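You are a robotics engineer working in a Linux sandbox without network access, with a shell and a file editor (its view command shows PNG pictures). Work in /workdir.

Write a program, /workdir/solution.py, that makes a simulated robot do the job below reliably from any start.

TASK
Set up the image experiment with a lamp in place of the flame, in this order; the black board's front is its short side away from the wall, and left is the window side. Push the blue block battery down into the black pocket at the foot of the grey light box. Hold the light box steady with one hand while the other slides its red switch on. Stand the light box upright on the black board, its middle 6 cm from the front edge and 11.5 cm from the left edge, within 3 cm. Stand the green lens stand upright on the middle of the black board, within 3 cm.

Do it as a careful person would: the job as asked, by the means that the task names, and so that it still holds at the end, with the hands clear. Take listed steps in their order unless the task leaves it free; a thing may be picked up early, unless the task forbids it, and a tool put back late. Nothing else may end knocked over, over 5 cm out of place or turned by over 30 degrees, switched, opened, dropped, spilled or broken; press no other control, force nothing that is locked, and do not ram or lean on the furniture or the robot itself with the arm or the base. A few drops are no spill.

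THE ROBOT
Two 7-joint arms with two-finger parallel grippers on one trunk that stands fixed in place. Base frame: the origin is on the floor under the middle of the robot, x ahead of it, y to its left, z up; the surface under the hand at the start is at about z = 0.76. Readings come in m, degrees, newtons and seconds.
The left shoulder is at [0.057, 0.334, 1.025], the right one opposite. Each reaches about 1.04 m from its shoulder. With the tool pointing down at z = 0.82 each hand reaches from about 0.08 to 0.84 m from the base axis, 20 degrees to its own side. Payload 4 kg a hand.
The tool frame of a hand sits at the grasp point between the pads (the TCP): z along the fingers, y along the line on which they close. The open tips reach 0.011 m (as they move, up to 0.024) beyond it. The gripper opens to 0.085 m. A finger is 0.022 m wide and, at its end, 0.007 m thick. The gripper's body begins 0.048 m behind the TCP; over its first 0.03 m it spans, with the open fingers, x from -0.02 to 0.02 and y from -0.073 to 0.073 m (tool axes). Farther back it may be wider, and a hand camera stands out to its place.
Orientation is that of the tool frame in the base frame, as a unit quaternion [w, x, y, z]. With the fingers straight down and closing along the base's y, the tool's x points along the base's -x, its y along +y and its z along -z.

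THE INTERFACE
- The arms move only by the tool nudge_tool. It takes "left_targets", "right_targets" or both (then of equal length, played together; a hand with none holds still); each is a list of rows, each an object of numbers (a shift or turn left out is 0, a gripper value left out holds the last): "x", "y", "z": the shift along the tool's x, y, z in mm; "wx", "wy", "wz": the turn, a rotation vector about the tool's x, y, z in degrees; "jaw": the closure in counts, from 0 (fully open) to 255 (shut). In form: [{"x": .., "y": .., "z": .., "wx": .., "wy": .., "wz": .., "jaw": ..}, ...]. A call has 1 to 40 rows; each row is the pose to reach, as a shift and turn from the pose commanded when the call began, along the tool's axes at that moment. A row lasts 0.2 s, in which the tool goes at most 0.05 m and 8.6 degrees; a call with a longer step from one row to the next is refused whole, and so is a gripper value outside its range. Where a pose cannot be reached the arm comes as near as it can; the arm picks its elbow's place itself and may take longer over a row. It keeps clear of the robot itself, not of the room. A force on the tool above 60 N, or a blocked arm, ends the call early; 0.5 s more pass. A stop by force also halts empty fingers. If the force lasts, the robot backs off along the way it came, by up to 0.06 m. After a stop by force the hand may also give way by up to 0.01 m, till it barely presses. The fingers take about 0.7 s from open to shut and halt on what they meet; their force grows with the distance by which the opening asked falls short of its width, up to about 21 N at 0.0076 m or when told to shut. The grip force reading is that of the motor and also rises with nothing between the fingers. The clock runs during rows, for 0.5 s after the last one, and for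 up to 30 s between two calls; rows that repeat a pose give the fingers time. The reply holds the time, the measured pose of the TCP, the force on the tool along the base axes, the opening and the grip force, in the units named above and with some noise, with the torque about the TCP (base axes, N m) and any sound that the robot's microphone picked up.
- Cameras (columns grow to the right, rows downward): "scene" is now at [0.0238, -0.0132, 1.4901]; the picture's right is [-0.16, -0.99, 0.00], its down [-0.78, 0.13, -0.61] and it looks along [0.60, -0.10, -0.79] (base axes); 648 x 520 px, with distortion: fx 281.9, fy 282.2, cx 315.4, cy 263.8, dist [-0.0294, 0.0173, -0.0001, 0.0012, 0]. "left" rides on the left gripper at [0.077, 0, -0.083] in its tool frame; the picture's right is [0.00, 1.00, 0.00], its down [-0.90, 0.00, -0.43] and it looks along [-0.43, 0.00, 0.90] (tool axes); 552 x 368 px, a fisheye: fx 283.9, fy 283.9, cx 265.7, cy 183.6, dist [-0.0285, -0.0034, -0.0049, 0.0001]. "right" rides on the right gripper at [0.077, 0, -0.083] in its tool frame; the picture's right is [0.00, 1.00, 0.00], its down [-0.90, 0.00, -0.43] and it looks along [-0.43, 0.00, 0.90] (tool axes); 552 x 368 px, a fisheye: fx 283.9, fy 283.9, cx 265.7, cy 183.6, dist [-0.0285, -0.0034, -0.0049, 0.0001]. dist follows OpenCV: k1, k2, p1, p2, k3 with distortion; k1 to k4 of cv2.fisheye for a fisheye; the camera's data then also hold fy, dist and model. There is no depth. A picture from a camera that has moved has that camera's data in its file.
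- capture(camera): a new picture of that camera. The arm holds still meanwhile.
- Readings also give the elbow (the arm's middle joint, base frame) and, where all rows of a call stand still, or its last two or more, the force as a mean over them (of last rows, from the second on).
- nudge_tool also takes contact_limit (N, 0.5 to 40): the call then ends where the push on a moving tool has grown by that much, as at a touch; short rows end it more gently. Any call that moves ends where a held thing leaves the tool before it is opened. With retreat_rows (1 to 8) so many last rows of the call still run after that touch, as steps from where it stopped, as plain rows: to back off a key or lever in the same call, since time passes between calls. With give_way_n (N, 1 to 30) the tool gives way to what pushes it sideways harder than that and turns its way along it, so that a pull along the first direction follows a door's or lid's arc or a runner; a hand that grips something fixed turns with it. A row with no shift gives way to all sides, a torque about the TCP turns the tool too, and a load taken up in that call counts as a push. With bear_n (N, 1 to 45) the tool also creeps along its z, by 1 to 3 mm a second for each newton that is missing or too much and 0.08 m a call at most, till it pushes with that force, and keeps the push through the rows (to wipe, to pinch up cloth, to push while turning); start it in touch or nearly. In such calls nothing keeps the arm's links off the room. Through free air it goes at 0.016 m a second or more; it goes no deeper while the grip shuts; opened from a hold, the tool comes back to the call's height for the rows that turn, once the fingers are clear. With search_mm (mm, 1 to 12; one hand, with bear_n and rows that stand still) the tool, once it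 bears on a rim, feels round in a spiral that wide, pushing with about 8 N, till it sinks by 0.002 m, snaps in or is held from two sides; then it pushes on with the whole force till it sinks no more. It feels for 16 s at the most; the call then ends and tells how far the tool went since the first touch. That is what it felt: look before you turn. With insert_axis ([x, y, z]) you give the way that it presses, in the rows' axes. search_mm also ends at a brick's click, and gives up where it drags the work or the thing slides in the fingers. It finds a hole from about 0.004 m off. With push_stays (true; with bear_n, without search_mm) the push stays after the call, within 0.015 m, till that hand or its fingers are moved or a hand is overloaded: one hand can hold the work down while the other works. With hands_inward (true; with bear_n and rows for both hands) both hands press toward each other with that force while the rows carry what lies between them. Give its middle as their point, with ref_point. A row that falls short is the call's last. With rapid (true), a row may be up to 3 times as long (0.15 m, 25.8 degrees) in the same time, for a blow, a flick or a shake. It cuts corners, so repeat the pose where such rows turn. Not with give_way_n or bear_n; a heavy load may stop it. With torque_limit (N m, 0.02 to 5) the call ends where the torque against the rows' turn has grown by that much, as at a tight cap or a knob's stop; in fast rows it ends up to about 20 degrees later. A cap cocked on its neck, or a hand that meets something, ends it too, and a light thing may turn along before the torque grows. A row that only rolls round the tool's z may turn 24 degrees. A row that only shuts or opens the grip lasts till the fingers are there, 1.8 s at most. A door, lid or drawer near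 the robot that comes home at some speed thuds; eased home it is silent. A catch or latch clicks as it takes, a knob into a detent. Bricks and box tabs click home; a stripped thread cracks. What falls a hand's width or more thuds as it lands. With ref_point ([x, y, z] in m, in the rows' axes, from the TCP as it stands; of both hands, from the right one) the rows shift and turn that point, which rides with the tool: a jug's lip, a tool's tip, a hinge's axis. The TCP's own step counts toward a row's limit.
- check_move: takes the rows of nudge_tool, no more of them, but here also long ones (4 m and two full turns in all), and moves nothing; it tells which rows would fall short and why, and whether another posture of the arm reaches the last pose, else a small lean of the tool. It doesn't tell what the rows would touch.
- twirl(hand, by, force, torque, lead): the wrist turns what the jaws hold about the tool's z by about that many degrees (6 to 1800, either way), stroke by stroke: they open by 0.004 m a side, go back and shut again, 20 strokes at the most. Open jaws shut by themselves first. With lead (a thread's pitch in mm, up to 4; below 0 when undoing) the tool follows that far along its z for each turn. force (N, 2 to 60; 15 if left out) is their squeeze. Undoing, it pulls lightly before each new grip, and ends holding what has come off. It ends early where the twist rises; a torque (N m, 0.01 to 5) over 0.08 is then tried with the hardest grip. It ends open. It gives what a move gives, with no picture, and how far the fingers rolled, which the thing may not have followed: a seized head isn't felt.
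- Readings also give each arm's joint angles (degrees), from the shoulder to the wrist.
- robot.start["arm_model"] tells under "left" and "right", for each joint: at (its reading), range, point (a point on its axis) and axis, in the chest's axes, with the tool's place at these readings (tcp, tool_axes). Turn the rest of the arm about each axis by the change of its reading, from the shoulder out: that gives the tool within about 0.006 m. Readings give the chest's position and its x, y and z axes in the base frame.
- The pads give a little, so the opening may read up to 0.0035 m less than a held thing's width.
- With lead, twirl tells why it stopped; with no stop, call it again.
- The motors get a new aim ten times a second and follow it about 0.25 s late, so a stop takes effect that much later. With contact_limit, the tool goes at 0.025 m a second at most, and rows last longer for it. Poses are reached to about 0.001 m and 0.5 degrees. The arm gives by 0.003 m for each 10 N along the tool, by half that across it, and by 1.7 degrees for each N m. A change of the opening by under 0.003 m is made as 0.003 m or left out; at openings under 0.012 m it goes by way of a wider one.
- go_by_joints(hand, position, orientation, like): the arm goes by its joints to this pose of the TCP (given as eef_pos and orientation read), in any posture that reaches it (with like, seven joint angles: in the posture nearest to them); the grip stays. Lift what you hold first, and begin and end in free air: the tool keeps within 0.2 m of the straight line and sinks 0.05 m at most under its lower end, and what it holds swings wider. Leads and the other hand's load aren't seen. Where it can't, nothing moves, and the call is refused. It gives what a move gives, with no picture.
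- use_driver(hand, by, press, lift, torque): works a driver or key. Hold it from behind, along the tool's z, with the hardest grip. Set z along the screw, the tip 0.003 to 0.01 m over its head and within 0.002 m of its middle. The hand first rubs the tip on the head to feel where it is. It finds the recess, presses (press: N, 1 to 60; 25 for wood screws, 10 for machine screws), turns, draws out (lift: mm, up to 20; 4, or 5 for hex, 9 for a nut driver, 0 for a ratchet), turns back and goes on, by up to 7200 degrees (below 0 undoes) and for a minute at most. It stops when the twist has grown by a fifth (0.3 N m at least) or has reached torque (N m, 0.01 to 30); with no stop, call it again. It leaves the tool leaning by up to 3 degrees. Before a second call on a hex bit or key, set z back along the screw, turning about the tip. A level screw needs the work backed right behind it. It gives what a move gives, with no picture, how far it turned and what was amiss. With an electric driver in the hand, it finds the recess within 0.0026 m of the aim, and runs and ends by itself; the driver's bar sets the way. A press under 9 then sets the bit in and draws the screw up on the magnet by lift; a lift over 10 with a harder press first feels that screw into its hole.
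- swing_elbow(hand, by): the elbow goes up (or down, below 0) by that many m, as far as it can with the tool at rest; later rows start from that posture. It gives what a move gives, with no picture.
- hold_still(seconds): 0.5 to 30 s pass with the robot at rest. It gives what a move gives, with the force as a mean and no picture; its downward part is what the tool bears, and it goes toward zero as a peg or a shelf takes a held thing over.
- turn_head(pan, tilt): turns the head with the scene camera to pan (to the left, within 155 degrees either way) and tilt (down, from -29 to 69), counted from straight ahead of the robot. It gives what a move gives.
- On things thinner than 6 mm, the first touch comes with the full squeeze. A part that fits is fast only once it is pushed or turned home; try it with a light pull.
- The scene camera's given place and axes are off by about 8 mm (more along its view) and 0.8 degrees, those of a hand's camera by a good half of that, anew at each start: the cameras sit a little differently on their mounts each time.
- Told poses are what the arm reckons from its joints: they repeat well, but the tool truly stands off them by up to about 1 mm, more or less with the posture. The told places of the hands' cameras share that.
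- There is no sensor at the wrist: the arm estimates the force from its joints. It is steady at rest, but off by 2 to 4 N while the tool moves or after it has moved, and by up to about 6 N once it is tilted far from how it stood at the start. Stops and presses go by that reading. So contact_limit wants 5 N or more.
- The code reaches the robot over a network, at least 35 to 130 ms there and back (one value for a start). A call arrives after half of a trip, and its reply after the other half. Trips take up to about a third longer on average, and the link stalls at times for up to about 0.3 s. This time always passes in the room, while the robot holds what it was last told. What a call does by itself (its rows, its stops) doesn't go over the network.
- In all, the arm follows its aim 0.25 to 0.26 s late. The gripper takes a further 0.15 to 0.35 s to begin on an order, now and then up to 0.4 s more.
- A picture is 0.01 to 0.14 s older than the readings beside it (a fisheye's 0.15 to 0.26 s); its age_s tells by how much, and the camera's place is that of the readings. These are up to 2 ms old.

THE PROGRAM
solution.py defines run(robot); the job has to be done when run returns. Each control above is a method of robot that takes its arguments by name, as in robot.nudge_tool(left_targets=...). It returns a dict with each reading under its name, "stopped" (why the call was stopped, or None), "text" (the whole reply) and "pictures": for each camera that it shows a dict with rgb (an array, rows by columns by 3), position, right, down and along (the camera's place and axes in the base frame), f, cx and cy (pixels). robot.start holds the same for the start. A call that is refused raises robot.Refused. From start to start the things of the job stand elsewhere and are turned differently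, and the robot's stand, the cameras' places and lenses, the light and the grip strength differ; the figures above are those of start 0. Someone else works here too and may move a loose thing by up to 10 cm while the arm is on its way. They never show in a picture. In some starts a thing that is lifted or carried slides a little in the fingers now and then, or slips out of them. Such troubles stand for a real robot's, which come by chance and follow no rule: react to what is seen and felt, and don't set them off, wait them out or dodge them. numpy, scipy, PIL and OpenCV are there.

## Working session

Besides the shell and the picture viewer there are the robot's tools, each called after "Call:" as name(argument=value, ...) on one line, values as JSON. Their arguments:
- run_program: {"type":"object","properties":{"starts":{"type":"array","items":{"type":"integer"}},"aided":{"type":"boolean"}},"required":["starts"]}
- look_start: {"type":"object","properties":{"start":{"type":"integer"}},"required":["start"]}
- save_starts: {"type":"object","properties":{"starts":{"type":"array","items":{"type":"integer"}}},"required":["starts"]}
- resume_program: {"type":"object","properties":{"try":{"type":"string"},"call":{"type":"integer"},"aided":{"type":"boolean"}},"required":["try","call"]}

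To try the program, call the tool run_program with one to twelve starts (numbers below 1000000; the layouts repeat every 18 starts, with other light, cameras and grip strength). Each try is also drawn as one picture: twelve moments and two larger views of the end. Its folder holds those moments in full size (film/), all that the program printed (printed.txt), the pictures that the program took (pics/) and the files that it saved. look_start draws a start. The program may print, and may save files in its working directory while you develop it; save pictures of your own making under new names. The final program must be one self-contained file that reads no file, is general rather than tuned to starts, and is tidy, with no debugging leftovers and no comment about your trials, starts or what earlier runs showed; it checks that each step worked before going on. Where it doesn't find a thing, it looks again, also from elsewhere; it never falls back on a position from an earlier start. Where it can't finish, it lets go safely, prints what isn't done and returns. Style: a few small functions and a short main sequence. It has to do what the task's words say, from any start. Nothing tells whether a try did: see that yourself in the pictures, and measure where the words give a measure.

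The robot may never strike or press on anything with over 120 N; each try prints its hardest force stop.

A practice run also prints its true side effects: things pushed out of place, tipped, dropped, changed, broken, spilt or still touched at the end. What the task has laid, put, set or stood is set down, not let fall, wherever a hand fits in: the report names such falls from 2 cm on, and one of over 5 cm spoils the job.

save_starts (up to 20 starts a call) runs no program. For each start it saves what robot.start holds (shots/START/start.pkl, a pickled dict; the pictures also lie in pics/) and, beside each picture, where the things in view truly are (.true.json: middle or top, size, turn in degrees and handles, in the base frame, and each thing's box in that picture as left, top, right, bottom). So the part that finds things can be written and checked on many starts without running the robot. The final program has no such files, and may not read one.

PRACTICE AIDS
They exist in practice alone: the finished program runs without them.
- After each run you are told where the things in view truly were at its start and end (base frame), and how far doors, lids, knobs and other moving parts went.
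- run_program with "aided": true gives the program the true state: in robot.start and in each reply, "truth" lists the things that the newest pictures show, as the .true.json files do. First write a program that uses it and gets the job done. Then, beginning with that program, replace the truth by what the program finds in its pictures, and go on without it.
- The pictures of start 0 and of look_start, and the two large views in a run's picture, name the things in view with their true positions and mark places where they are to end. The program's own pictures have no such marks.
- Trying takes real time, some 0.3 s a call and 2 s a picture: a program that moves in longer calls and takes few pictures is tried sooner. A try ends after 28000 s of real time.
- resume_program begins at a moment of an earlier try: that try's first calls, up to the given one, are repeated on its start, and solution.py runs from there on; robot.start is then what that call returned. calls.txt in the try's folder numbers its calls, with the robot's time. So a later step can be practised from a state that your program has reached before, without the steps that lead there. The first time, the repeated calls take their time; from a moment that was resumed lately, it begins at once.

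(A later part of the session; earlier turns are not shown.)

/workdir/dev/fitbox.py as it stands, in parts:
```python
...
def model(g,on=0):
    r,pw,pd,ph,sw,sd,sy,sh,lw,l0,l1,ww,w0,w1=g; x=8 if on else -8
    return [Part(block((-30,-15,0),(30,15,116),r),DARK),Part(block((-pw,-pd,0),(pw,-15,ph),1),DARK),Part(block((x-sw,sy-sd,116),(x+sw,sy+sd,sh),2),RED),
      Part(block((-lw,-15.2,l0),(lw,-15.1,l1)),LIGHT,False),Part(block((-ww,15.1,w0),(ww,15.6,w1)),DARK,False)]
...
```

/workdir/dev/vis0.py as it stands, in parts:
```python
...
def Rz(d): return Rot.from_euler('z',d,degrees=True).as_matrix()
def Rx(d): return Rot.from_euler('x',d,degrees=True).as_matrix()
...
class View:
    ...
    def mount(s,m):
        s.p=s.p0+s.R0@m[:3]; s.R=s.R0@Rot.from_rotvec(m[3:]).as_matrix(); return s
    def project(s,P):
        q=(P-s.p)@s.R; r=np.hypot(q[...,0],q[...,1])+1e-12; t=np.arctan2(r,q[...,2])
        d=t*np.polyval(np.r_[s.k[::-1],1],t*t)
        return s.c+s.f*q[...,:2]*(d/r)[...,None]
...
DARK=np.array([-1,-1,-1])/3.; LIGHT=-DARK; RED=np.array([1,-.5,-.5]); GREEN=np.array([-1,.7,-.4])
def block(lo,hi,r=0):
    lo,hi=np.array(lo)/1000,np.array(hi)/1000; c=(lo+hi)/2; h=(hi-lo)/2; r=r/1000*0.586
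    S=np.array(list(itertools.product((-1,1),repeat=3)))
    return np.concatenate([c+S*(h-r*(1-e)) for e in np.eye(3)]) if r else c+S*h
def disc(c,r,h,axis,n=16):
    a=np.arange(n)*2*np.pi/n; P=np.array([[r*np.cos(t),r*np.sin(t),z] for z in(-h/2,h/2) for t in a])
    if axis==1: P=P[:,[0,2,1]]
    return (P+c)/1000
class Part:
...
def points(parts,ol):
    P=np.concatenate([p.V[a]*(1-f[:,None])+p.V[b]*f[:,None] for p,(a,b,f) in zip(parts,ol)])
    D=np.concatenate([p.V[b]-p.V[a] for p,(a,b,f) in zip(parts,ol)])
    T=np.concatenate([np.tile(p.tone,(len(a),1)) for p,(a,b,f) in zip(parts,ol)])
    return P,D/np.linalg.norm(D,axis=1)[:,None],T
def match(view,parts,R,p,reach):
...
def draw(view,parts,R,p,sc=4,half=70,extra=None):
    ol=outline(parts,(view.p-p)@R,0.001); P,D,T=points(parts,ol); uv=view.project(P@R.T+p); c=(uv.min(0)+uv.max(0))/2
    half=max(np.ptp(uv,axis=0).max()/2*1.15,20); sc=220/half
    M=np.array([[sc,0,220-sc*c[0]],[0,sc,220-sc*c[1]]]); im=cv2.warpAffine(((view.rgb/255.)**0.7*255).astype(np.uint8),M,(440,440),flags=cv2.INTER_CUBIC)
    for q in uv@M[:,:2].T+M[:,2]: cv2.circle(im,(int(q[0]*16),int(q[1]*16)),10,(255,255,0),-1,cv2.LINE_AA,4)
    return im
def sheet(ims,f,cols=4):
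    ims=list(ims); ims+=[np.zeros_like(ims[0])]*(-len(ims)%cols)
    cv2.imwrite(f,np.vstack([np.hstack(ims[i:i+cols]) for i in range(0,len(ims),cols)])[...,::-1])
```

View /workdir/pics/a.png

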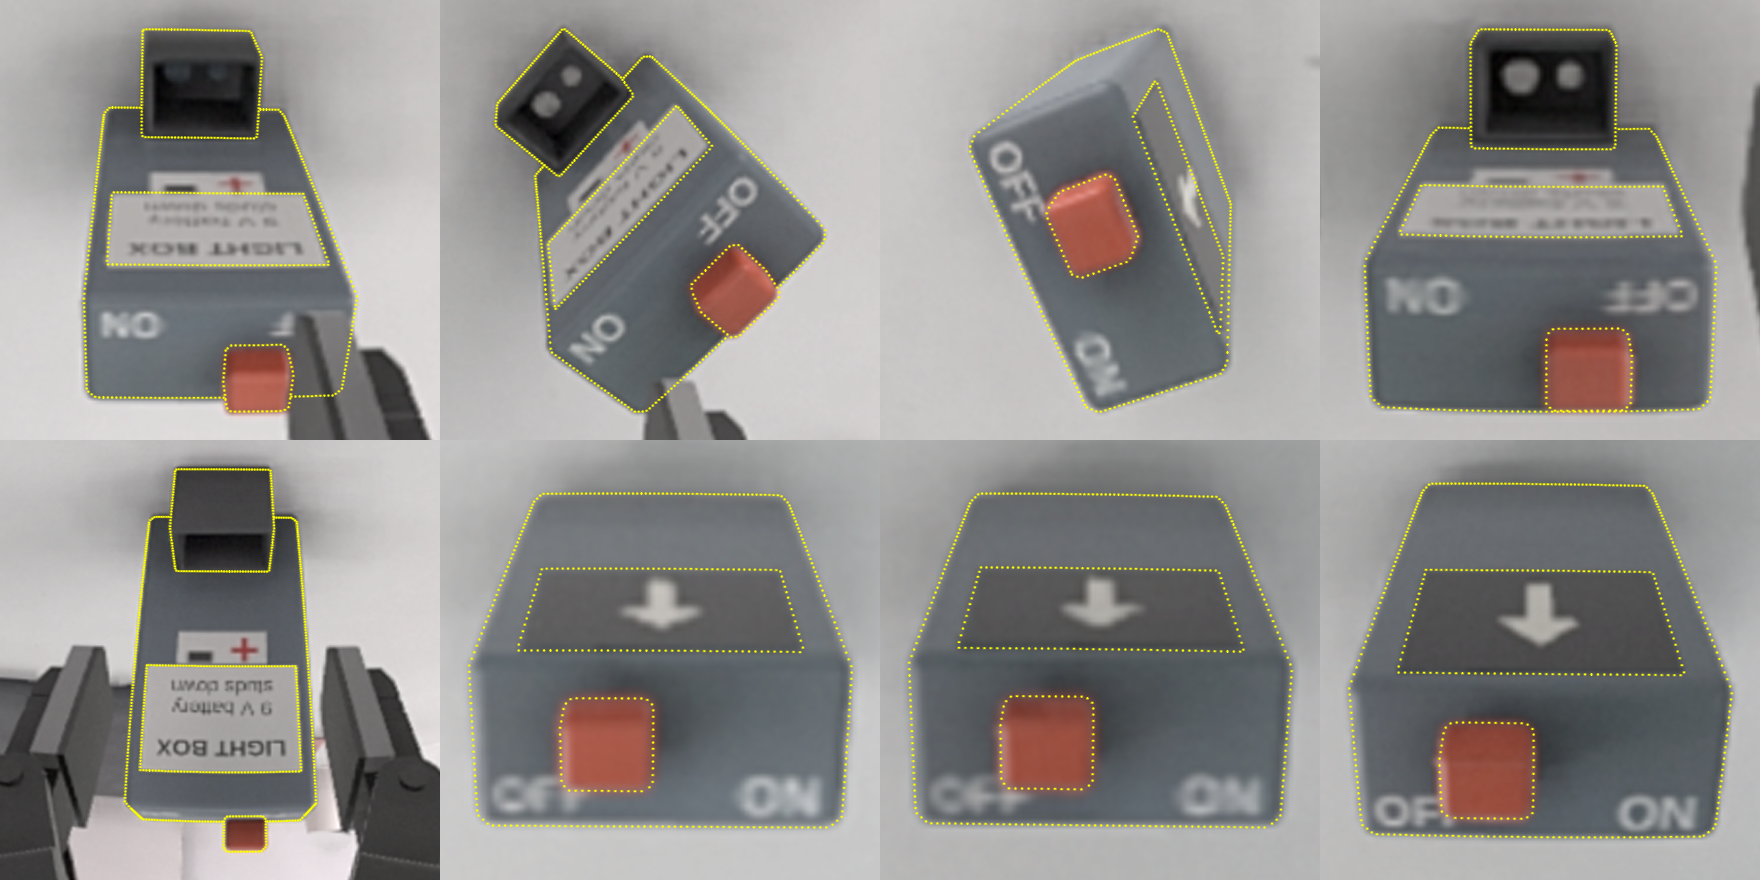

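```bash
cd /workdir; cat >> dev/vis0.py <<'E'
def solve(fun,x,sigma,scale,iters=4,x0=None):
    """IRLS Gauss-Newton with a Gaussian prior"""
    x=np.array(x,float); x0=x.copy() if x0 is None else x0; sigma=np.array(sigma,float)
    for _ in range(iters):
        r=fun(x); J=np.array([(fun(x+e*1e-3*sigma)-r)/1e-3 for e in np.eye(len(x))]).T
        w=1/(1+(r/scale)**2)/scale**2
        x=x-sigma*np.linalg.solve(J.T@(J*w[:,None])+np.eye(len(x)),J.T@(w*r)+(x-x0)/sigma)
    return x
def box_model(on=0):
    x=8 if on else -8
    return [Part(block((-30,-15,0),(30,15,116),3.2),DARK),Part(block((-17.6,-41.6,0),(17.6,-15,28.5),1),DARK),Part(block((x-7,-2.8,116),(x+7,9,128),2),RED),
      Part(block((-25.3,-15.2,66.7),(25.3,-15.1,103.4)),LIGHT,False),Part(block((-22.3,15.1,68.2),(22.3,15.6,112.7)),DARK,False)]
def tip(w): return 24-57.15*(1-np.cos(np.arcsin((w/2-5.9)/57.15)))
E
cat > dev/fitfing.py <<'E'
import sys; sys.path.insert(0,'dev')
from vis0 import *
def fingers(w,g=(11,-11,0,7,0)):
    w*=1000; e=tip(w)+g[4]
    return [Part(block((g[1],s*(w/2+g[2]+g[3]/2)-g[3]/2,e-37),(g[0],s*(w/2+g[2]+g[3]/2)+g[3]/2,e)),DARK) for s in(-1,1)]
ims=[]
for st in (1,2,3,4):
    log=pickle.load(open(f'runs/005_start{st}/log.pkl','rb'))
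    es=[log[i] for i in range(12,17)]; views=[View(e['pic']) for e in es]
    t=[t for t in es[0]['truth'] if t['name']=='light box'][0]
    c=np.array(t['centre'])+Rz(t['yaw'])@[0,0.0135,0]; true=np.r_[c[:2],0.76,t['yaw']]
    parts=box_model()
    for usef in (0,1):
        x0=np.r_[true,np.zeros(6)]; x=x0
        for reach in (14,10,6,4,3,2.5):
            M=[match(v.mount(x[4:]),parts,Rz(x[3]),x[:3],reach) for v in views]; P=[points(parts,m[0])[0] for m in M]
            F=[]
            if usef:
              for e,v in zip(es,views):
                fp=fingers(e['width']); m=match(v,fp,e['R'],e['p'],reach); Q=points(fp,m[0])[0]
                F.append((Q@e['R'].T+e['p'],m[1],m[2],m[3]*(Q[:,2]>0.008)))
            def res(x):
                return np.concatenate([m[3]*((v.mount(x[4:]).project(p@Rz(x[3]).T+x[:3])-m[1])*m[2]).sum(1) for v,m,p in zip(views,M,P)]+[f[3]*((v.project(f[0])-f[1])*f[2]).sum(1) for v,f in zip(views,F)])
            x=solve(res,x,[.02,.02,.002,5,.004,.004,.004,.008,.008,.008],reach/4,x0=x0)
        r=res(x); print(st,usef,((x[:4]-true)*[1000,1000,1000,1]).round(1),(x[4:7]*1000).round(1),np.degrees(x[7:]).round(2),np.median(abs(r[r!=0])).round(2))
        if not usef: ims.append(draw(views[3],fingers(es[3]['width']),es[3]['R'],es[3]['p']))
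    for i in (0,1,3,17,18,22):
        e=log[i]; v=View(e['pic']); fp=fingers(e['width']); y=np.zeros(6)
        for reach in (16,10,6,4,3,2.5):
            m=match(v.mount(y),fp,e['R'],e['p'],reach); Q=points(fp,m[0])[0]; w=m[3]*(Q[:,2]>tip(e['width']*1000)/1000-0.015); Q=Q@e['R'].T+e['p']
            y=solve(lambda y:w*((v.mount(y).project(Q)-m[1])*m[2]).sum(1),y,[.004]*3+[.001,.001,.008],reach/4,x0=np.zeros(6))
        print('     ',i,e['width'],(y[:3]*1000).round(1),np.degrees(y[3:]).round(2),(v.R0.T@(e['p']-v.p0)).round(4)[0])
        if i==0: ims.append(draw(v,fp,e['R'],e['p']))
sheet(ims,'pics/a.png')
E
python3 dev/fitfing.py
```

```text
1 0 [ 0.1  0.8 -0.8  0. ] [ 1.7 -1.9 -1.3] [ 0.57  0.84 -0.25] 0.38
1 1 [-0.5  1.4 -1.8  0.4] [ 1.8 -3.6 -0.7] [ 0.36  0.86 -0.48] 0.38
      0 0.0851 [ 3.  -6.1 -4.8] [0.   0.   0.05] -0.0001
      1 0.0505 [ 4.  -4.3  0.2] [ 0.    0.   -0.09] -0.0004
      3 0.0505 [ 3.8 -4.4  0.3] [ 0.   0.  -0.1] -0.0006
      17 0.0505 [ 4.8 -5.7  0.5] [ 0.    0.   -0.12] 0.0003
      18 0.0505 [ 4.  -5.6  0.8] [ 0.    0.   -0.11] -0.0004
      22 0.0505 [ 4.7 -5.4  0.5] [ 0.    0.   -0.12] 0.0003
2 0 [ 0.3 -0.7 -0.8  0.2] [-2.3 -2.   3.3] [ 0.41  0.94 -0.37] 0.35
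2 1 [ 0.4 -0.5 -1.1  0.4] [-1.6 -2.6  3.3] [ 0.29  0.81 -0.51] 0.37
      0 0.0852 [-0.2 -5.8 -1.2] [0.   0.   0.39] 0.0003
      1 0.0504 [ 1.2 -4.7  4.5] [ 0.   -0.   -0.02] 0.0
      3 0.0504 [ 1.2 -4.1  4.5] [ 0. -0.  0.] 0.0
      17 0.0504 [ 1.3 -6.   4.3] [ 0.   -0.   -0.05] 0.0
      18 0.0504 [ 0.8 -6.3  5.1] [0.   0.   0.21] -0.0006
      22 0.0501 [ 1.  -5.9  4.5] [ 0.   -0.   -0.02] -0.0003
3 0 [ 0.4  1.6 -1.4 -0.2] [-3.8 -1.4  1.3] [ 0.15  0.61 -0.18] 0.27
3 1 [ 0.   1.5 -2.1  0.2] [-5.4 -2.3  1.9] [ 0.04  0.98 -0.35] 0.34
      0 0.0853 [-4.  -4.  -4.3] [0.   0.   0.54] 0.0004
      1 0.0504 [-2.7 -2.5  2. ] [ 0.   -0.   -0.15] -0.0001
      3 0.05 [-2.8 -2.6  2.6] [ 0.   -0.   -0.12] -0.0003
      17 0.0504 [-3.4 -3.7  2.3] [ 0.   -0.   -0.21] -0.0007
      18 0.0504 [-2.9 -4.   2.5] [ 0.   -0.   -0.17] -0.0003
      22 0.0504 [-3.6 -3.6  2.3] [ 0.   -0.   -0.08] -0.001
4 0 [-0.8  0.1 -1.3 -0.5] [ 1.8 -1.7  0.9] [0.43 0.42 0.99] 0.29
4 1 [-0.9  0.1 -1.7 -0.4] [ 1.1 -2.5  1.1] [0.32 0.59 0.98] 0.34
      0 0.0852 [-1.3 -4.7 -6.7] [ 0.  -0.   0.1] -0.0
      1 0.0504 [ 0.2 -4.9  1.6] [ 0.   -0.   -0.41] -0.0008
      3 0.0504 [ 1.  -5.   0.1] [ 0.    0.   -0.13] -0.0005
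      17 0.0504 [ 1.5 -3.5  1.4] [0.   0.   0.18] 0.0002
      18 0.0504 [ 1.6 -4.4  1.1] [0.   0.   0.11] 0.0003
      22 0.0504 [ 1.5 -3.4  1.4] [0.   0.   0.14] 0.0002
```

View /workdir/pics/a.png

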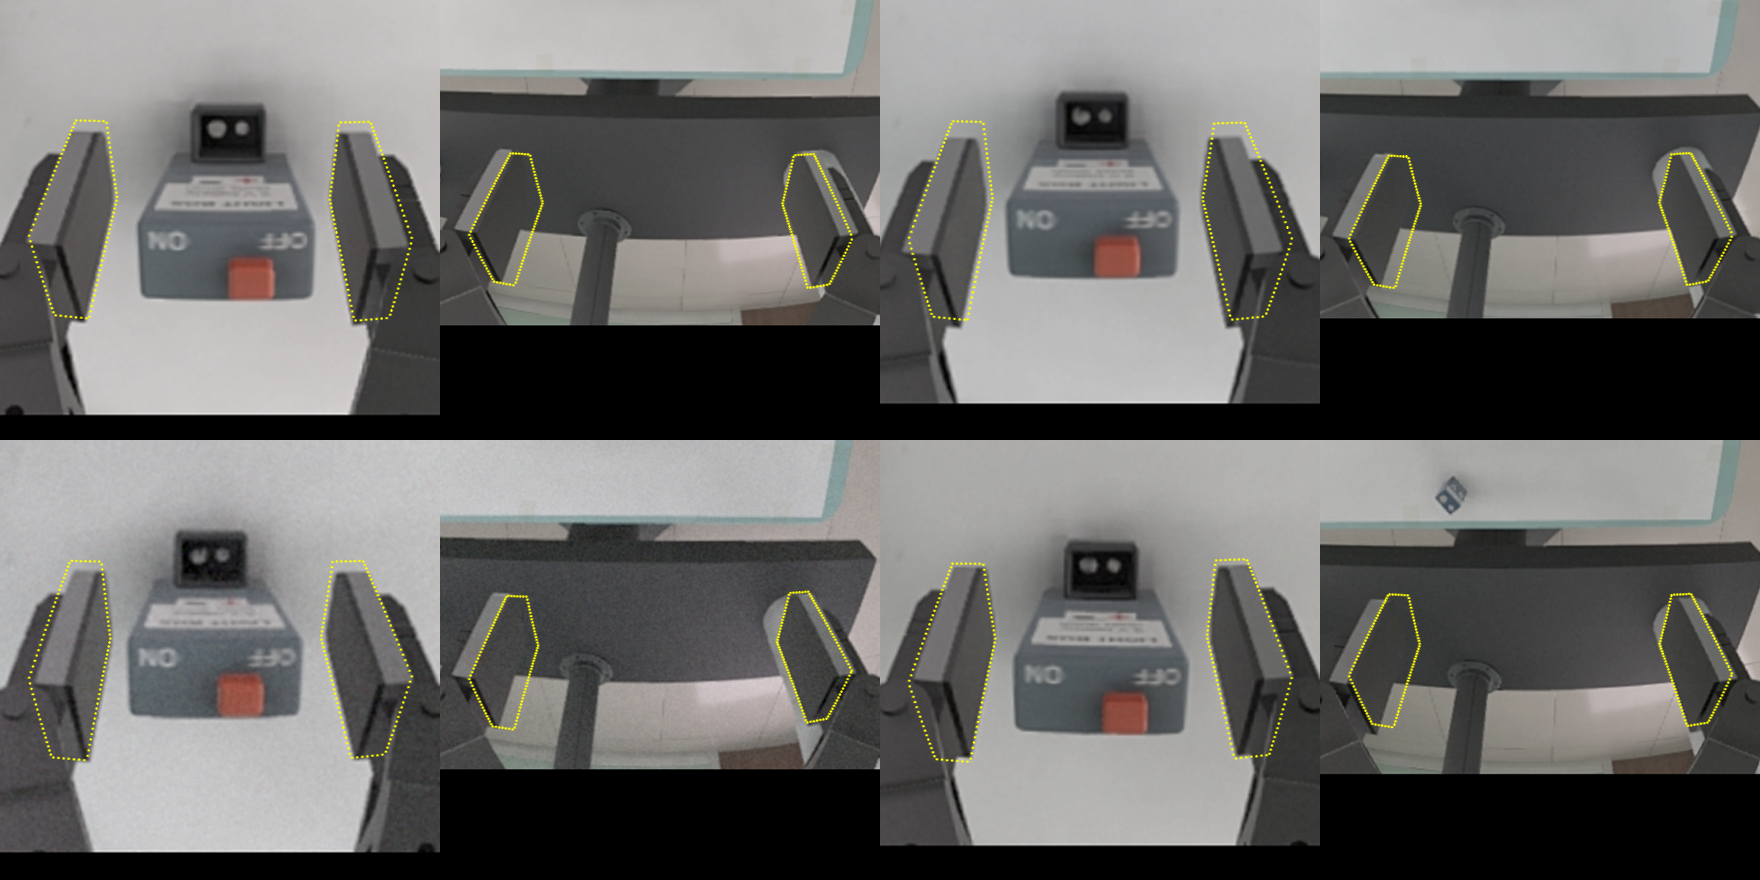

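```bash
cd /workdir; cat > dev/fitrest.py <<'E'
import sys; sys.path.insert(0,'dev')
from vis0 import *
mounts=pickle.load(open('dev/mounts.pkl','rb'))
def lens(g):
    bw,bd,bh,sw,sd,R,t,zc=g
    return [Part(block((-bw,-bd,0),(bw,bd,bh),1),np.array([.3,-.2,-1])),Part(block((-sw,-sd,bh),(sw,sd,zc-R+1),1),GREEN),Part(disc((0,0,zc),R,t,1,32),GREEN)]
def bat(g):
    w,t,h,b0,b1,bw=g
    return [Part(block((-w,-t,-24.25),(w,t,h),1.5),np.array([-.7,-.3,0]))]+[Part(block((-bw,s*(t+.1)-.05,b0),(bw,s*(t+.1)+.05,b1)),LIGHT,False) for s in(-1,1)]
def studs(): return [Part(disc((6.35,0,22.6),4.2,3.3,2),LIGHT),Part(disc((-6.35,0,22.6),2.9,3.3,2),LIGHT)]
logs={st:pickle.load(open(f'runs/005_start{st}/log.pkl','rb')) for st in(1,2,3,4)}
def go(model,g,name,sets,zc,extra=lambda:[]):
    groups=[]
    for st,log in logs.items():
      for idx,R0,z in sets:
        if st==2 and name[0]=='b' and idx[0]>5: continue
        es=[log[i] for i in idx]; t=[t for t in es[0]['truth'] if t['name'].startswith(name)][0]
        groups.append(dict(views=[View(e['pic']).mount(mounts[st,'right']) for e in es],x=np.r_[t['centre'][:2],z,t['yaw']],R0=R0,name=st)); groups[-1]['true']=groups[-1]['x'].copy()
    for it,reach in enumerate((8,6,4,3,2.5,2.5,2.5)):
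        parts=model(g)
        for G in groups: G['m']=[match(v,parts,Rz(G['x'][3])@G['R0'],G['x'][:3],reach) for v in G['views']]
        def res(G,x,parts): return np.concatenate([w*((v.project(points(parts,ol)[0]@(Rz(x[3])@G['R0']).T+x[:3])-q)*n).sum(1) for v,(ol,q,n,w) in zip(G['views'],G['m'])])
        for G in groups: G['x']=solve(lambda x:res(G,x,parts),G['x'],[.01,.01,.002,5],reach/4,x0=G['true'])
        if it>=1: g=solve(lambda g:(lambda P:np.concatenate([res(G,G['x'],P) for G in groups]))(model(g)),g,[2.]*len(g),reach/4,2)
    print(name,g.round(1)); parts=model(g)+extra()
    for G in groups: print(G['name'],((G['x']-G['true'])*[1000,1000,1000,1]).round(1))
    return [draw(v,parts,Rz(G['x'][3])@G['R0'],G['x'][:3]) for G in groups for v in G['views']]
a=go(lens,np.array([33,22,14,5,4,29,8,91.]),'medium',[((43,44,45),np.eye(3),0.76)],0)
b=go(bat,np.array([13.25,8.75,21,11,20,12.]),'block',[((2,3),np.eye(3),0.78425),((17,18),np.eye(3),0.78425),((21,22,23),Rx(90),0.76875)],0,studs)
sheet([cv2.resize(i,None,fx=0.75,fy=0.75,interpolation=cv2.INTER_AREA) for i in a[0:3]+a[9:11]+b[:7]+b[9:15]],'pics/a.png',6)
E
python3 dev/fitrest.py
```

```text
medium [34.  23.   7.2  8.7  0.6 29.2  7.7 90. ]
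1 [ 3.3 -0.3  0.7  0.1]
2 [ 1.1 -2.7  1.8  1.1]
3 [ 0.9 -0.2 -3.3 -0.2]
4 [-1.4  0.4 -1.9 -1.3]
block [12.9  8.3 21.4  9.5 20.  12. ]
1 [ 1.9  2.1  1.7 -0.1]
1 [-1.1  0.3 -2.7  0.1]
1 [-1.  -0.4  1.6  0.3]
2 [ 1.2  0.1 -0.3  1.1]
3 [ 1.3  1.4  1.1 -0.4]
3 [0.1 0.5 0.8 0.2]
3 [-0.5  1.2  0.5 -0.7]
4 [-1.7 -1.4  0.3 -0.5]
4 [-1.2  0.6 -3.6 -0.3]
4 [-1.3  0.8 -0.4 -0.8]
```

View /workdir/pics/a.png

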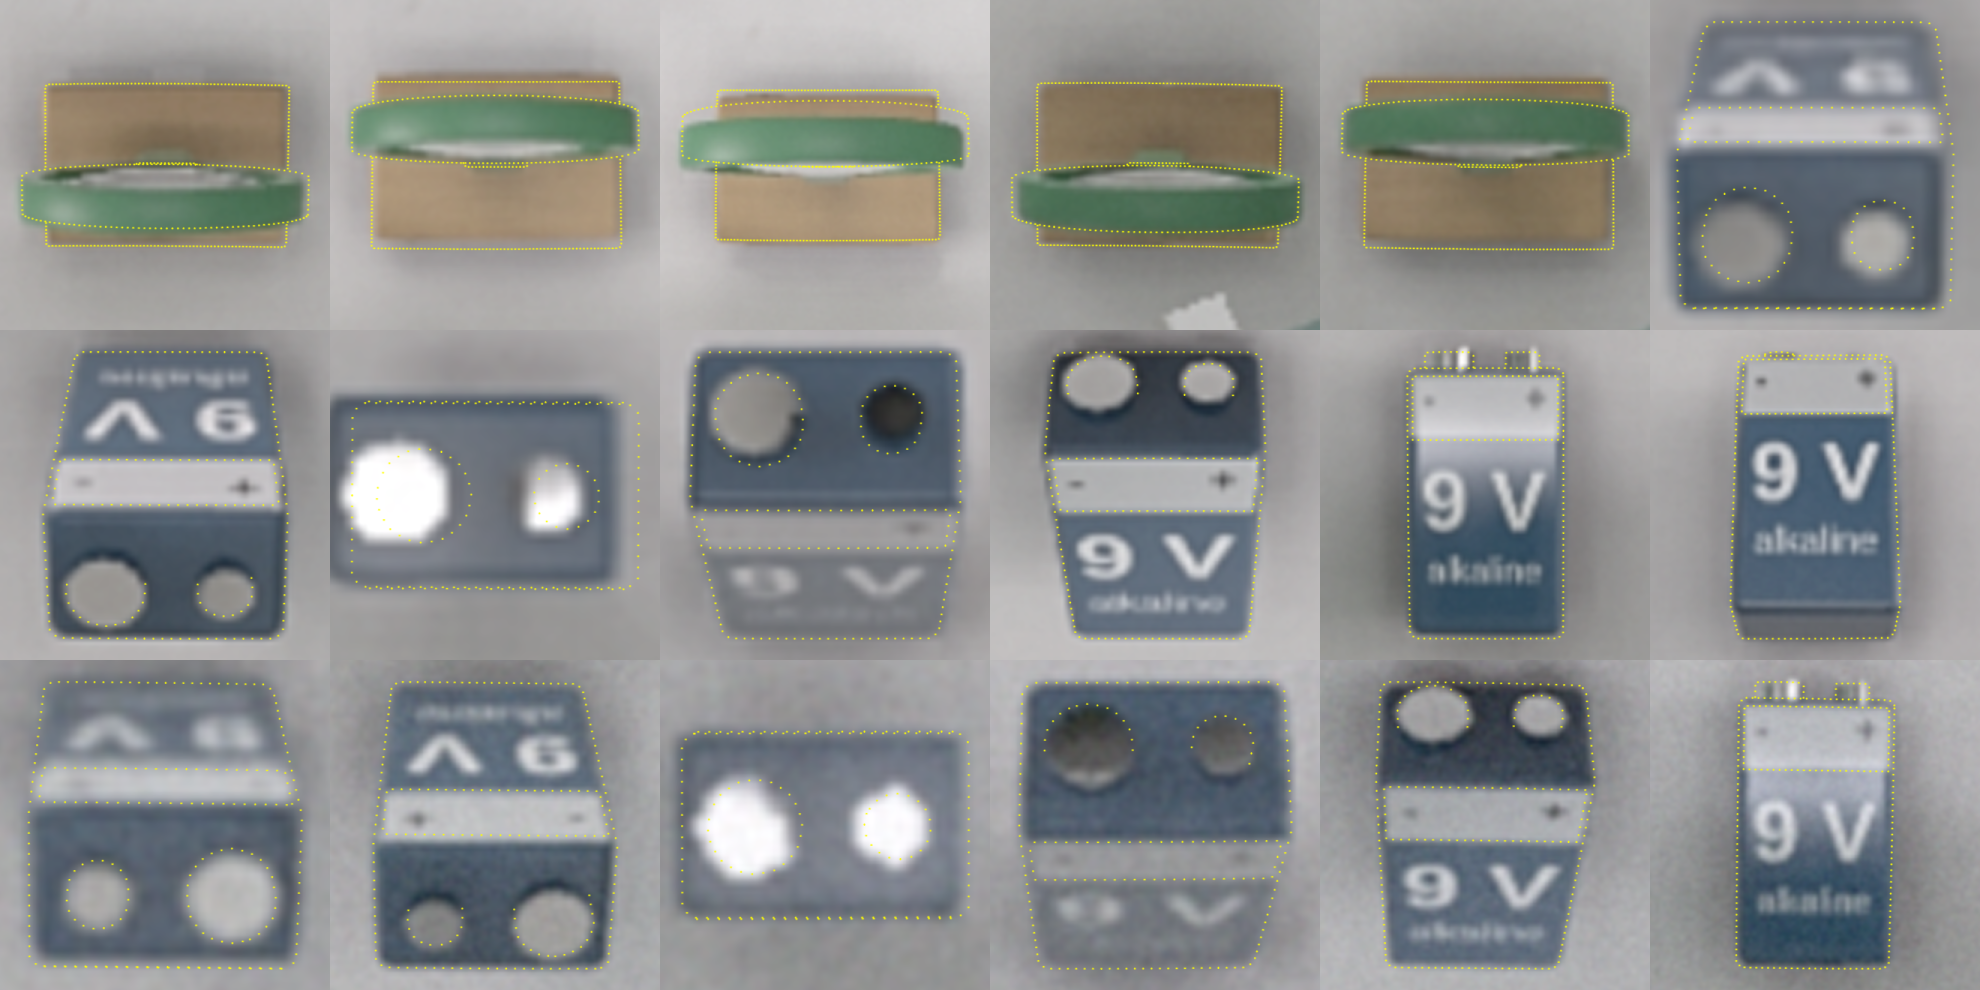

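```bash
cd /workdir; cat > dev/p1_shapes.py <<'E'
"""Set up the image experiment: battery in, lamp on, light box and lens stand on the board.

Things are found by fitting their outlines to the hand cameras' pictures. Every step is a
loop of looking and acting, so a thing that was moved or has slipped is simply found again.

Poses are 4x4 matrices in the base frame. A hand's stance is (x, y, z, heading, roll, pitch):
at heading 0 its camera faces along +x, and a positive pitch points the fingers that way.
"""
import itertools
from collections import namedtuple

import cv2
import numpy as np
from scipy.spatial import ConvexHull, cKDTree
from scipy.spatial.transform import Rotation

TABLE = 0.76
UP = np.array([0.0, 0.0, 1.0])


# ---------------------------------------------------------------- geometry

def pose(place=(0, 0, 0), turn=(0, 0, 0)):
    """The pose at a place (m), turned by a rotation vector (degrees)."""
    matrix = np.eye(4)
    matrix[:3, :3] = cv2.Rodrigues(np.radians(np.array(turn, float)))[0]
    matrix[:3, 3] = place
    return matrix


def apply(matrix, points):
    return np.asarray(points) @ matrix[:3, :3].T + matrix[:3, 3]


def between(first, second):
    """The second pose as seen from the first."""
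    return np.linalg.inv(first) @ second


def altered(matrix, change):
    """A pose shifted by change[:3] and turned about its origin by change[3:], in base axes."""
    result = pose(turn=change[3:]) @ matrix
    result[:3, 3] = matrix[:3, 3] + change[:3]
    return result


def rotation_vector(matrix):
    return Rotation.from_matrix(matrix[:3, :3]).as_rotvec(degrees=True)


def gap(first, second):
    """The distance (m) and the angle (degrees) between two poses."""
    step = between(first, second)
    return np.linalg.norm(step[:3, 3]), np.linalg.norm(rotation_vector(step))


def azimuth(direction):
    return np.degrees(np.arctan2(direction[1], direction[0]))


def wrap(angle):
    return (angle + 180) % 360 - 180


def unit(vectors):
    return vectors / np.linalg.norm(vectors, axis=-1, keepdims=True)


# ---------------------------------------------------------------- shapes of the things

# The mix of red, green and blue that drops across a part's outline, from inside to outside.
DARK, LIGHT = np.full(3, -1 / 3), np.full(3, 1 / 3)
RED, GREEN, BLUE = np.array([[1, -0.5, -0.5], [-1, 0.7, -0.4], [-1, -0.3, 0.7]])
WOOD = np.array([0.8, -0.2, -1])


class Part:
    """A convex piece of a thing, given by its corners in mm."""

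    def __init__(self, corners, tone=DARK):
        self.corners, self.tone = np.array(corners) / 1000, tone
        self.planes = np.unique(ConvexHull(self.corners).equations.round(7), axis=0)

    def hides(self, eye, points):
        """Which points lie behind this part, seen from the eye."""
        rate = (points - eye) @ self.planes[:, :3].T + 1e-12
        crossing = -(self.planes @ np.r_[eye, 1]) / rate
        enter = np.where(rate < 0, crossing, -np.inf).max(1)
        leave = np.where(rate > 0, crossing, np.inf).min(1)
        return (enter < leave) & (enter < 0.997) & (leave > 0)

    def rim(self, eye, spacing):
        """Evenly spaced points on the part's outline, and the outline's direction at each."""
        rays = self.corners - eye
        along = unit(rays.mean(0))
        across = unit(np.cross(along, (0.3, 0.5, 0.81)))
        flat = rays @ np.c_[across, np.cross(along, across)] / np.abs(rays @ along)[:, None]
        loop = self.corners[cv2.convexHull(np.float32(1000 * flat), returnPoints=False)[:, 0]]
        sides = np.roll(loop, -1, 0) - loop
        marks = np.r_[0, np.cumsum(np.linalg.norm(np.cross(sides, along), axis=1))]
        at = np.arange(spacing / 2, marks[-1], spacing)
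        k = np.searchsorted(marks, at) - 1
        return loop[k] + sides[k] * ((at - marks[k]) / np.diff(marks)[k])[:, None], unit(sides[k])


def block(xs, ys, zs, tone=DARK, bevel=0.0):
    corners = np.array(list(itertools.product(xs, ys, zs)), float)
    inward = bevel * np.sign(corners.mean(0) - corners)
    return Part(np.unique(np.vstack([corners + inward * (1 - e) for e in np.eye(3)]), axis=0), tone)


def ring(radius, ys, height, tone):
    angles = np.linspace(0, 2 * np.pi, 24, endpoint=False)
    return Part([(radius * np.cos(a), y, height + radius * np.sin(a)) for a in angles for y in ys], tone)


class Thing:
    """A thing's parts in its own frame, the colour it is spotted by, and the ways it can lie."""

    def __init__(self, name, parts, tint=None, mark=(0, 0, 0), mark_area=0, turns=()):
        self.name, self.parts = name, parts
        self.tint, self.mark, self.mark_area = tint, np.array(mark) / 1000, mark_area / 1e6
        self.corners = np.vstack([part.corners for part in parts])
        self.size = np.linalg.norm(np.ptp(self.corners, axis=0))
        self.rests = [self.grounded(pose(turn=turn), 0) for turn in [(0, 0, 0), *turns]]

    def grounded(self, at, floor):
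        """The pose raised or lowered so that the thing touches a level floor."""
        return pose(UP * (floor - apply(at, self.corners)[:, 2].min())) @ at

    def outline(self, eye, spacing):
        """Points, directions and tones of the parts' outlines, as far as the eye sees them."""
        rims = [part.rim(eye, spacing) for part in self.parts]
        points, directions = (np.vstack(column) for column in zip(*rims))
        owner = np.repeat(np.arange(len(rims)), [len(rim[0]) for rim in rims])
        seen = ~np.any([part.hides(eye, points) & (owner != k) for k, part in enumerate(self.parts)], 0)
        return points[seen], directions[seen], np.array([part.tone for part in self.parts])[owner[seen]]


def redness(r, g, b):
    return (r - np.maximum(g, b)) / (r + g + 0.1)


def greenness(r, g, b):
    return 2 * (g - np.maximum(r, b)) / (r + g + 0.1)


def blueness(r, g, b):
    return 1.3 * (b - r) / (r + b + 0.1)


def light_box(switch_x):
    """x runs from OFF to ON, y from the pocket to the arrow; the origin is under the body."""
    return Thing("light box", [
        block((-30, 30), (-15, 15), (0, 116), bevel=1.9),
        block((-17.6, 17.6), (-41.6, -15), (0, 28.5), bevel=0.6),
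        block((switch_x - 7, switch_x + 7), (-2.8, 9), (116, 128), RED, bevel=1.2),
        block((-25.3, 25.3), (-15.2, -15.1), (66.7, 103.4), LIGHT),
        block((-22.3, 22.3), (15.1, 15.6), (68.2, 112.7)),
    ], redness, (switch_x, 3, 123), 220, [(-90, 0, 0), (107, 0, 0), (0, 90, 0), (0, -90, 0)])


def lens_stand(name, tone, tint):
    """The ring stands in the x-z plane; the origin is under the foot."""
    return Thing(name, [
        block((-33, 33), (-22, 22), (0, 14), WOOD, bevel=0.6),
        block((-5, 5), (-4, 4), (14, 62), tone),
        ring(29, (-4, 4), 91, tone),
    ], tint, (0, 0, 84), 900, [(99, 0, 0), (0, 92.5, 0)])


# x runs from the + stud to the - stud and z toward the studs; the origin is in the middle.
BATTERY = Thing("battery", [
    block((-13.2, 13.2), (-8.7, 8.7), (-24.2, 21.2), np.array([-0.7, -0.3, 0]), bevel=0.8),
    block((-12, 12), (8.75, 8.8), (9.6, 20), LIGHT),
    block((-12, 12), (-8.8, -8.75), (9.6, 20), LIGHT),
    block((-9.2, 10.5), (-3.5, 3.5), (21.2, 24.4), np.zeros(3)),
], blueness, (0, 0, -2), 800, [(90, 0, 0), (0, 90, 0), (180, 0, 0)])
BOX_OFF, BOX_ON = light_box(-8), light_box(8)
LENS = lens_stand("green lens stand", GREEN, greenness)
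OTHER_LENS = lens_stand("blue lens stand", BLUE, blueness)
# x runs from the front toward the wall; the origin is under the middle.
BOARD = Thing("black board", [block((-216, 216), (-110, 110), (0, 15))])
E
cat > dev/p2_vision.py <<'E'


# ---------------------------------------------------------------- seeing

Fit = namedtuple("Fit", "pose quality edges view")
Edges = namedtuple("Edges", "points pixels normals weights")
RESTING = np.array([0.02, 0.02, 0.0003, 0.1, 0.1, 15])  # leeway of a fit: m and degrees
LEANING = np.array([0.02, 0.02, 0.008, 10, 10, 15])


def gripper_parts(width):
    """Bounds of the fingers and the palm in the tool frame, for what they hide."""
    inner = 500 * width - 1
    parts = [block((-22, 22), (-45, 45), (-80, -46))]
    for s in (-1, 1):
        parts.append(block((-12, 12), (s * inner, s * (inner + 12)), (-25, 24 - 0.006 * inner ** 2)))
        parts.append(Part([(x, s * y, z) for x in (-20, 20) for y, z in
                           ((inner + 3, -22), (inner + 25, -15), (10, -55), (66, -55))]))
    return parts


class View:
    """One picture of a hand's fisheye camera, with the table's white scaled to 1."""

    def __init__(self, picture, mount, tool, width):
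        axes = np.c_[picture["right"], picture["down"], picture["along"]]
        self.told = pose(picture["position"], rotation_vector(axes))
        self.camera = self.told @ mount
        self.focal = np.array([picture["f"], picture["fy"]])
        self.centre = np.array([picture["cx"], picture["cy"]])
        self.bend = np.r_[np.array(picture["dist"])[::-1], 1]
        self.tool, self.gripper = tool, gripper_parts(width)
        image = cv2.GaussianBlur(np.float32(picture["rgb"]), (0, 0), 0.7)
        level = image.min(2)
        self.image = image / np.median(image[level >= np.percentile(level, 65)], axis=0)

    @property
    def eye(self):
        return self.camera[:3, 3]

    def project(self, points, camera=None):
        local = apply(np.linalg.inv(self.camera if camera is None else camera), points)
        off = np.linalg.norm(local[..., :2], axis=-1, keepdims=True) + 1e-12
        angle = np.arctan2(off, local[..., 2:])
        return self.centre + self.focal * local[..., :2] / off * angle * np.polyval(self.bend, angle ** 2)

    def on_level(self, pixel, height):
        """Where a pixel's ray meets the level plane at that height."""
        off = (pixel - self.centre) / self.focal
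        angle = radius = np.linalg.norm(off) + 1e-12
        for _ in range(5):
            angle = radius / np.polyval(self.bend, angle ** 2)
        ray = self.camera[:3, :3] @ np.r_[off / radius * np.sin(angle), np.cos(angle)]
        return self.eye + ray * (height - self.eye[2]) / min(ray[2], -1e-3)

    def scale(self, point):
        """Pixels per metre at that point."""
        return self.focal[0] / np.linalg.norm(point - self.eye)

    def shows(self, points):
        """Which points are in the picture and not behind the gripper."""
        pixels = self.project(points)
        inside = ((pixels > 3) & (pixels < np.array(self.image.shape[1::-1]) - 4)).all(1)
        inside &= np.linalg.norm(pixels - self.centre, axis=1) < 0.93 * self.focal[0]
        into_tool = np.linalg.inv(self.tool)
        eye, local = apply(into_tool, self.eye), apply(into_tool, points)
        return inside & ~np.any([part.hides(eye, local) for part in self.gripper], 0)

    def colours(self, pixels):
        grid = np.float32(pixels).reshape(-1, pixels.shape[-2], 2)
        found = cv2.remap(self.image, grid, None, cv2.INTER_LINEAR, borderMode=cv2.BORDER_REPLICATE)
        return found.reshape(*pixels.shape[:-1], 3)

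    def outline(self, thing, at):
        """The outline in view: points, pixels, outward normals, tones, and its share of the whole."""
        points, directions, tones = thing.outline(apply(np.linalg.inv(at), self.eye), thing.size / 45)
        keep = tones.any(1) & self.shows(apply(at, points))
        pixels, ahead = (self.project(apply(at, points[keep] + d)) for d in (0, 1e-4 * directions[keep]))
        normals = unit(ahead - pixels)[:, ::-1] * (1, -1)
        return points[keep], pixels, normals, tones[keep], keep.sum() / max(tones.any(1).sum(), 1)


def solve(residuals, leeway, tolerance, start=None):
    """Robust least squares for parameters that are expected within their leeway of zero."""
    x = np.zeros(len(leeway)) if start is None else start / leeway
    for _ in range(3):
        r = residuals(x * leeway)
        slope = np.array([(residuals((x + e) * leeway) - r) / 1e-3 for e in 1e-3 * np.eye(len(x))])
        weighted = slope / (tolerance ** 2 + r ** 2)
        x = x - np.linalg.solve(weighted @ slope.T + np.eye(len(x)), weighted @ r + x)
    return x * leeway


def find_edges(view, thing, at, reach):
    """The picture's edges within reach (pixels) of the thing's outline; None if too little shows."""
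    points, pixels, normals, tones, share = view.outline(thing, at)
    if share < 0.3 or len(points) < 12:
        return None
    steps = np.arange(-reach - 1, reach + 1.01, 0.5)
    profile = (view.colours(pixels[:, None] + normals[:, None] * steps[:, None]) * tones[:, None]).sum(2)
    drop = profile[:, :-2] - profile[:, 2:]
    before, here, after, steps = drop[:, :-2], drop[:, 1:-1], drop[:, 2:], steps[2:-2]
    peaks = here * ((here >= before) & (here >= after))
    best = np.arange(len(points)), np.argmax(peaks * np.exp(-(steps / reach) ** 2), 1)
    bulge = np.maximum(2 * here - before - after, 1e-6)[best]
    offsets = steps[best[1]] + np.clip(0.25 * (after - before)[best] / bulge, -0.5, 0.5)
    weights = np.clip((peaks[best] - 0.015) / 0.04, 0, 1) * min(1, 0.5 + share)
    return Edges(points, pixels + normals * offsets[:, None], normals, weights)


def misses(view, edges, at, camera=None):
    """How far (pixels) the outline at that pose lies from the edges that were found."""
    return ((view.project(apply(at, edges.points), camera) - edges.pixels) * edges.normals).sum(1)


def refine(view, thing, guess, leeway=RESTING, reaches=(6, 4, 3, 2)):
    """Pull a guessed pose onto the picture's edges. Quality is the share of outline that fits."""
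    change = np.zeros(6)
    for reach in reaches:
        edges = find_edges(view, thing, altered(guess, change), reach)
        if edges is None:
            return Fit(guess, 0, None, view)
        change = solve(lambda c: edges.weights * misses(view, edges, altered(guess, c)),
                       leeway, reach / 4, change)
    at = altered(guess, change)
    tolerance = max(0.7, 0.0006 * view.scale(at[:3, 3]))
    quality = np.mean(edges.weights * np.exp(-0.5 * (misses(view, edges, at) / tolerance) ** 2))
    return Fit(at, quality, edges, view)


def best_shift(view, thing, at, reach):
    """The outline's contrast at its best shift across the view within reach (m), and that pose."""
    _, pixels, normals, tones, share = view.outline(thing, at)
    if share < 0.3 or len(pixels) < 12:
        return 0, at
    mark = apply(at, thing.mark)
    step = max(1.2, view.scale(mark) * thing.size / 45)
    count = int(np.ceil(reach * view.scale(mark) / step))
    shifts = step * (np.indices((2 * count + 1,) * 2).reshape(2, -1).T - count)
    inside, outside = (view.colours(pixels + shifts[:, None] + s * step * normals) for s in (-1, 1))
    scores = np.clip(((inside - outside) * tones).sum(2) / 0.2, -0.5, 1).mean(1) * min(1, 0.5 + share)
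    moved = view.on_level(view.project(mark) + shifts[scores.argmax()], mark[2])
    return scores.max(), pose(moved - mark) @ at


def best_fit(view, thing, guesses, leeway=RESTING, reach=0.008):
    """Rank guessed poses by contrast, refine the most promising, and return the best fit."""
    ranked = sorted((best_shift(view, thing, at, reach) for at in guesses), key=lambda pair: -pair[0])
    fits = [refine(view, thing, at, leeway) for score, at in ranked[:6] if score > 0.2]
    return max(fits, key=lambda fit: fit.quality, default=Fit(None, 0, None, view))


def spots(view, thing):
    """Pixels at the middle of patches that have the colour and about the size of a thing's mark."""
    tint, found = thing.tint(*view.image.transpose(2, 0, 1)), []
    for level in (0.3, 0.2, 0.11):
        mask = cv2.morphologyEx(np.uint8(tint > level), cv2.MORPH_CLOSE, np.ones((3, 3)))
        _, _, stats, middles = cv2.connectedComponentsWithStats(mask)
        for area, middle in zip(stats[1:, 4], middles[1:]):
            place = view.on_level(middle, TABLE + thing.mark[2])
            scale = view.scale(place)
            in_reach = 0.1 < place[0] < 1.05 and abs(place[1]) < 0.55
            fresh = all(np.linalg.norm(middle - other) > 0.007 * scale for other in found)
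            if in_reach and fresh and area > 5 and 0.15 < area / scale ** 2 / thing.mark_area < 3.5:
                found.append(middle)
    return found


def guesses_at(view, thing, pixel, rests, floor):
    """Poses all round in each way of resting that put the thing's mark on that pixel."""
    for rest, yaw in itertools.product(rests, range(0, 360, 12)):
        at = pose(UP * floor, (0, 0, yaw)) @ rest
        mark = apply(at, thing.mark)
        yield pose(view.on_level(pixel, mark[2]) - mark) @ at
E
cat > dev/tfind.py <<'E'
import sys,pickle,json,time
exec(open('dev/p1_shapes.py').read()+open('dev/p2_vision.py').read())
NAMES={'block battery':BATTERY,'light box':BOX_OFF,'medium-focus convex lens stand':LENS,'concave lens stand':OTHER_LENS}
def tool_of(d,side):
    q=d[side+'_orientation']; return pose(d[side+'_eef_pos'],Rotation.from_quat([*q[1:],q[0]]).as_rotvec(degrees=True))
if __name__=='__main__':
  for s in range(18):
    d=pickle.load(open(f'shots/{s}/start.pkl','rb'))
    for side in('left','right'):
        v=View(d['pictures'][side],np.eye(4),tool_of(d,side),0.085)
        T={t['name']:t for t in json.load(open(f'shots/{s}/pics/000_{side}.true.json'))['things']}
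        out=[]
        for n,th in NAMES.items():
            t0=time.time()
            fits=sorted([best_fit(v,th,guesses_at(v,th,px,th.rests[:1],TABLE)) for px in spots(v,th)],key=lambda f:-f.quality)
            def err(f): return np.linalg.norm(f.pose[:2,3]-T[n]['centre'][:2]) if n in T and f.pose is not None else 9
            good=[f for f in fits if err(f)<0.03]; bad=[f for f in fits if err(f)>=0.03]
            g='%.2f y%4.0f'%(good[0].quality,wrap((azimuth(good[0].pose[:3,0])-T[n]['yaw'])*(1 if th is BOX_OFF else 2))/(1 if th is BOX_OFF else 2)) if good else (' MISS     ' if n in T else '  -       ')
            out.append('%s|%.2f n%2d'%(g,bad[0].quality if bad else 0,len(fits)))
        print('%2d'%s,side[0],'   '.join(out))
E
time python3 dev/tfind.py
```

```text
 0 l 0.59 y  -5|0.48 n10   0.82 y   1|0.23 n 4   0.74 y  -1|0.22 n 3   0.88 y   1|0.24 n10
 0 r 0.65 y   0|0.44 n 7   0.56 y   2|0.39 n 6   0.71 y   1|0.00 n 1   0.73 y   0|0.20 n 7
 1 l 0.68 y  -2|0.32 n 7   0.77 y   1|0.28 n 5   0.74 y   1|0.24 n 3     -       |0.27 n 9
 1 r 0.79 y  -1|0.37 n 6   0.78 y  -1|0.22 n 4   0.85 y   0|0.00 n 3     -       |0.88 n 5
 2 l 0.64 y  -3|0.26 n 9   0.71 y   1|0.19 n 5   0.66 y   0|0.23 n 3     -       |0.76 n10
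 2 r 0.77 y  -0|0.50 n11   0.81 y  -1|0.19 n 5   0.78 y   0|0.00 n 1     -       |0.88 n 9
 3 l 0.51 y  -3|0.65 n 9   0.70 y   1|0.26 n 5   0.71 y  -1|0.00 n 1     -       |0.84 n11
 3 r 0.78 y  -2|0.48 n10   0.78 y  -1|0.18 n 3   0.82 y  -0|0.00 n 2     -       |0.81 n 7
 4 l 0.57 y  -1|0.58 n 9   0.83 y  -1|0.25 n 5   0.65 y   0|0.00 n 3     -       |0.87 n11
 4 r 0.59 y   0|0.50 n 7   0.76 y  -0|0.18 n 3   0.91 y  -1|0.00 n 1     -       |0.90 n 7
 5 l 0.90 y   1|0.53 n 9   0.86 y  -1|0.19 n 5   0.85 y  -1|0.00 n 1     -       |0.92 n 9
 5 r 0.68 y   1|0.45 n10   0.69 y   1|0.27 n 4   0.78 y   1|0.00 n 3     -       |0.81 n10
 6 l 0.79 y   1|0.37 n11   0.74 y  -0|0.27 n 6   0.72 y   0|0.00 n 3     -       |0.29 n10
 6 r 0.59 y  -4|0.44 n 8   0.81 y  -0|0.20 n 4   0.76 y  -0|0.00 n 1     -       |0.81 n 8
 7 l 0.65 y  -2|0.50 n11   0.61 y  -1|0.27 n 9   0.66 y  -1|0.00 n 1     -       |0.90 n10
 7 r 0.57 y   2|0.49 n 9   0.93 y   0|0.23 n 3   0.88 y   0|0.00 n 1     -       |0.91 n 8
 8 l 0.70 y   1|0.64 n 8   0.81 y  -0|0.23 n 5   0.80 y   0|0.24 n 3     -       |0.93 n 8
 8 r 0.80 y  -0|0.47 n 7   0.87 y  -0|0.20 n 3   0.90 y   0|0.00 n 3     -       |0.91 n 7
 9 l 0.77 y   0|0.34 n10   0.77 y   0|0.22 n 5   0.80 y  -1|0.00 n 3     -       |0.25 n12
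 9 r 0.64 y   2|0.41 n 7   0.68 y   2|0.28 n 4   0.70 y  -0|0.00 n 3     -       |0.76 n 8
10 l 0.54 y   1|0.32 n10   0.84 y  -0|0.23 n 4   0.75 y   1|0.00 n 3     -       |0.31 n11
10 r 0.82 y  -0|0.47 n10   0.76 y   2|0.17 n 7   0.78 y   0|0.00 n 1     -       |0.85 n 7
11 l 0.72 y   2|0.40 n12   0.58 y  -1|0.23 n 6   0.83 y   1|0.00 n 2     -       |0.25 n10
11 r 0.59 y   3|0.44 n 9   0.66 y  -1|0.00 n 3   0.65 y   1|0.00 n 2     -       |0.67 n 7
12 l 0.68 y  -1|0.38 n10   0.65 y  -1|0.23 n 4   0.66 y   1|0.21 n 3     -       |0.76 n12
12 r 0.56 y  -5|0.45 n 9   0.67 y   2|0.16 n 4   0.71 y   1|0.00 n 2     -       |0.69 n 8
13 l 0.74 y  -0|0.38 n12   0.74 y   0|0.26 n 5   0.69 y   2|0.21 n 3     -       |0.32 n10
13 r 0.50 y  -3|0.41 n 7   0.72 y   1|0.14 n 3   0.80 y  -0|0.00 n 4     -       |0.65 n 8
14 l 0.62 y   0|0.48 n10   0.76 y  -0|0.26 n 6   0.75 y   1|0.00 n 3     -       |0.81 n11
14 r 0.71 y   1|0.44 n 7    MISS     |0.17 n 3   0.75 y   0|0.00 n 3     -       |0.71 n 6
15 l 0.55 y  -4|0.42 n 6   0.67 y  -1|0.19 n 4   0.81 y   1|0.00 n 3     -       |0.28 n 6
15 r 0.79 y  -1|0.48 n 7   0.77 y   0|0.18 n 2   0.83 y   1|0.00 n 3     -       |0.84 n 7
16 l 0.59 y   0|0.46 n 7   0.94 y  -0|0.27 n 6   0.73 y  -0|0.26 n 2   0.91 y  -1|0.24 n 7
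16 r 0.53 y   5|0.38 n 5   0.80 y   1|0.36 n 5   0.91 y  -1|0.00 n 1   0.85 y  -0|0.24 n 5
17 l 0.72 y  -1|0.49 n 7   0.75 y   0|0.24 n 7   0.68 y   0|0.28 n 3   0.89 y   0|0.18 n 6
17 r 0.76 y   0|0.37 n 5   0.84 y  -0|0.00 n 4   0.74 y  -0|0.00 n 1   0.81 y   0|0.17 n 5
real	1m58.028s
user	1m50.560s
sys	0m0.490s
```

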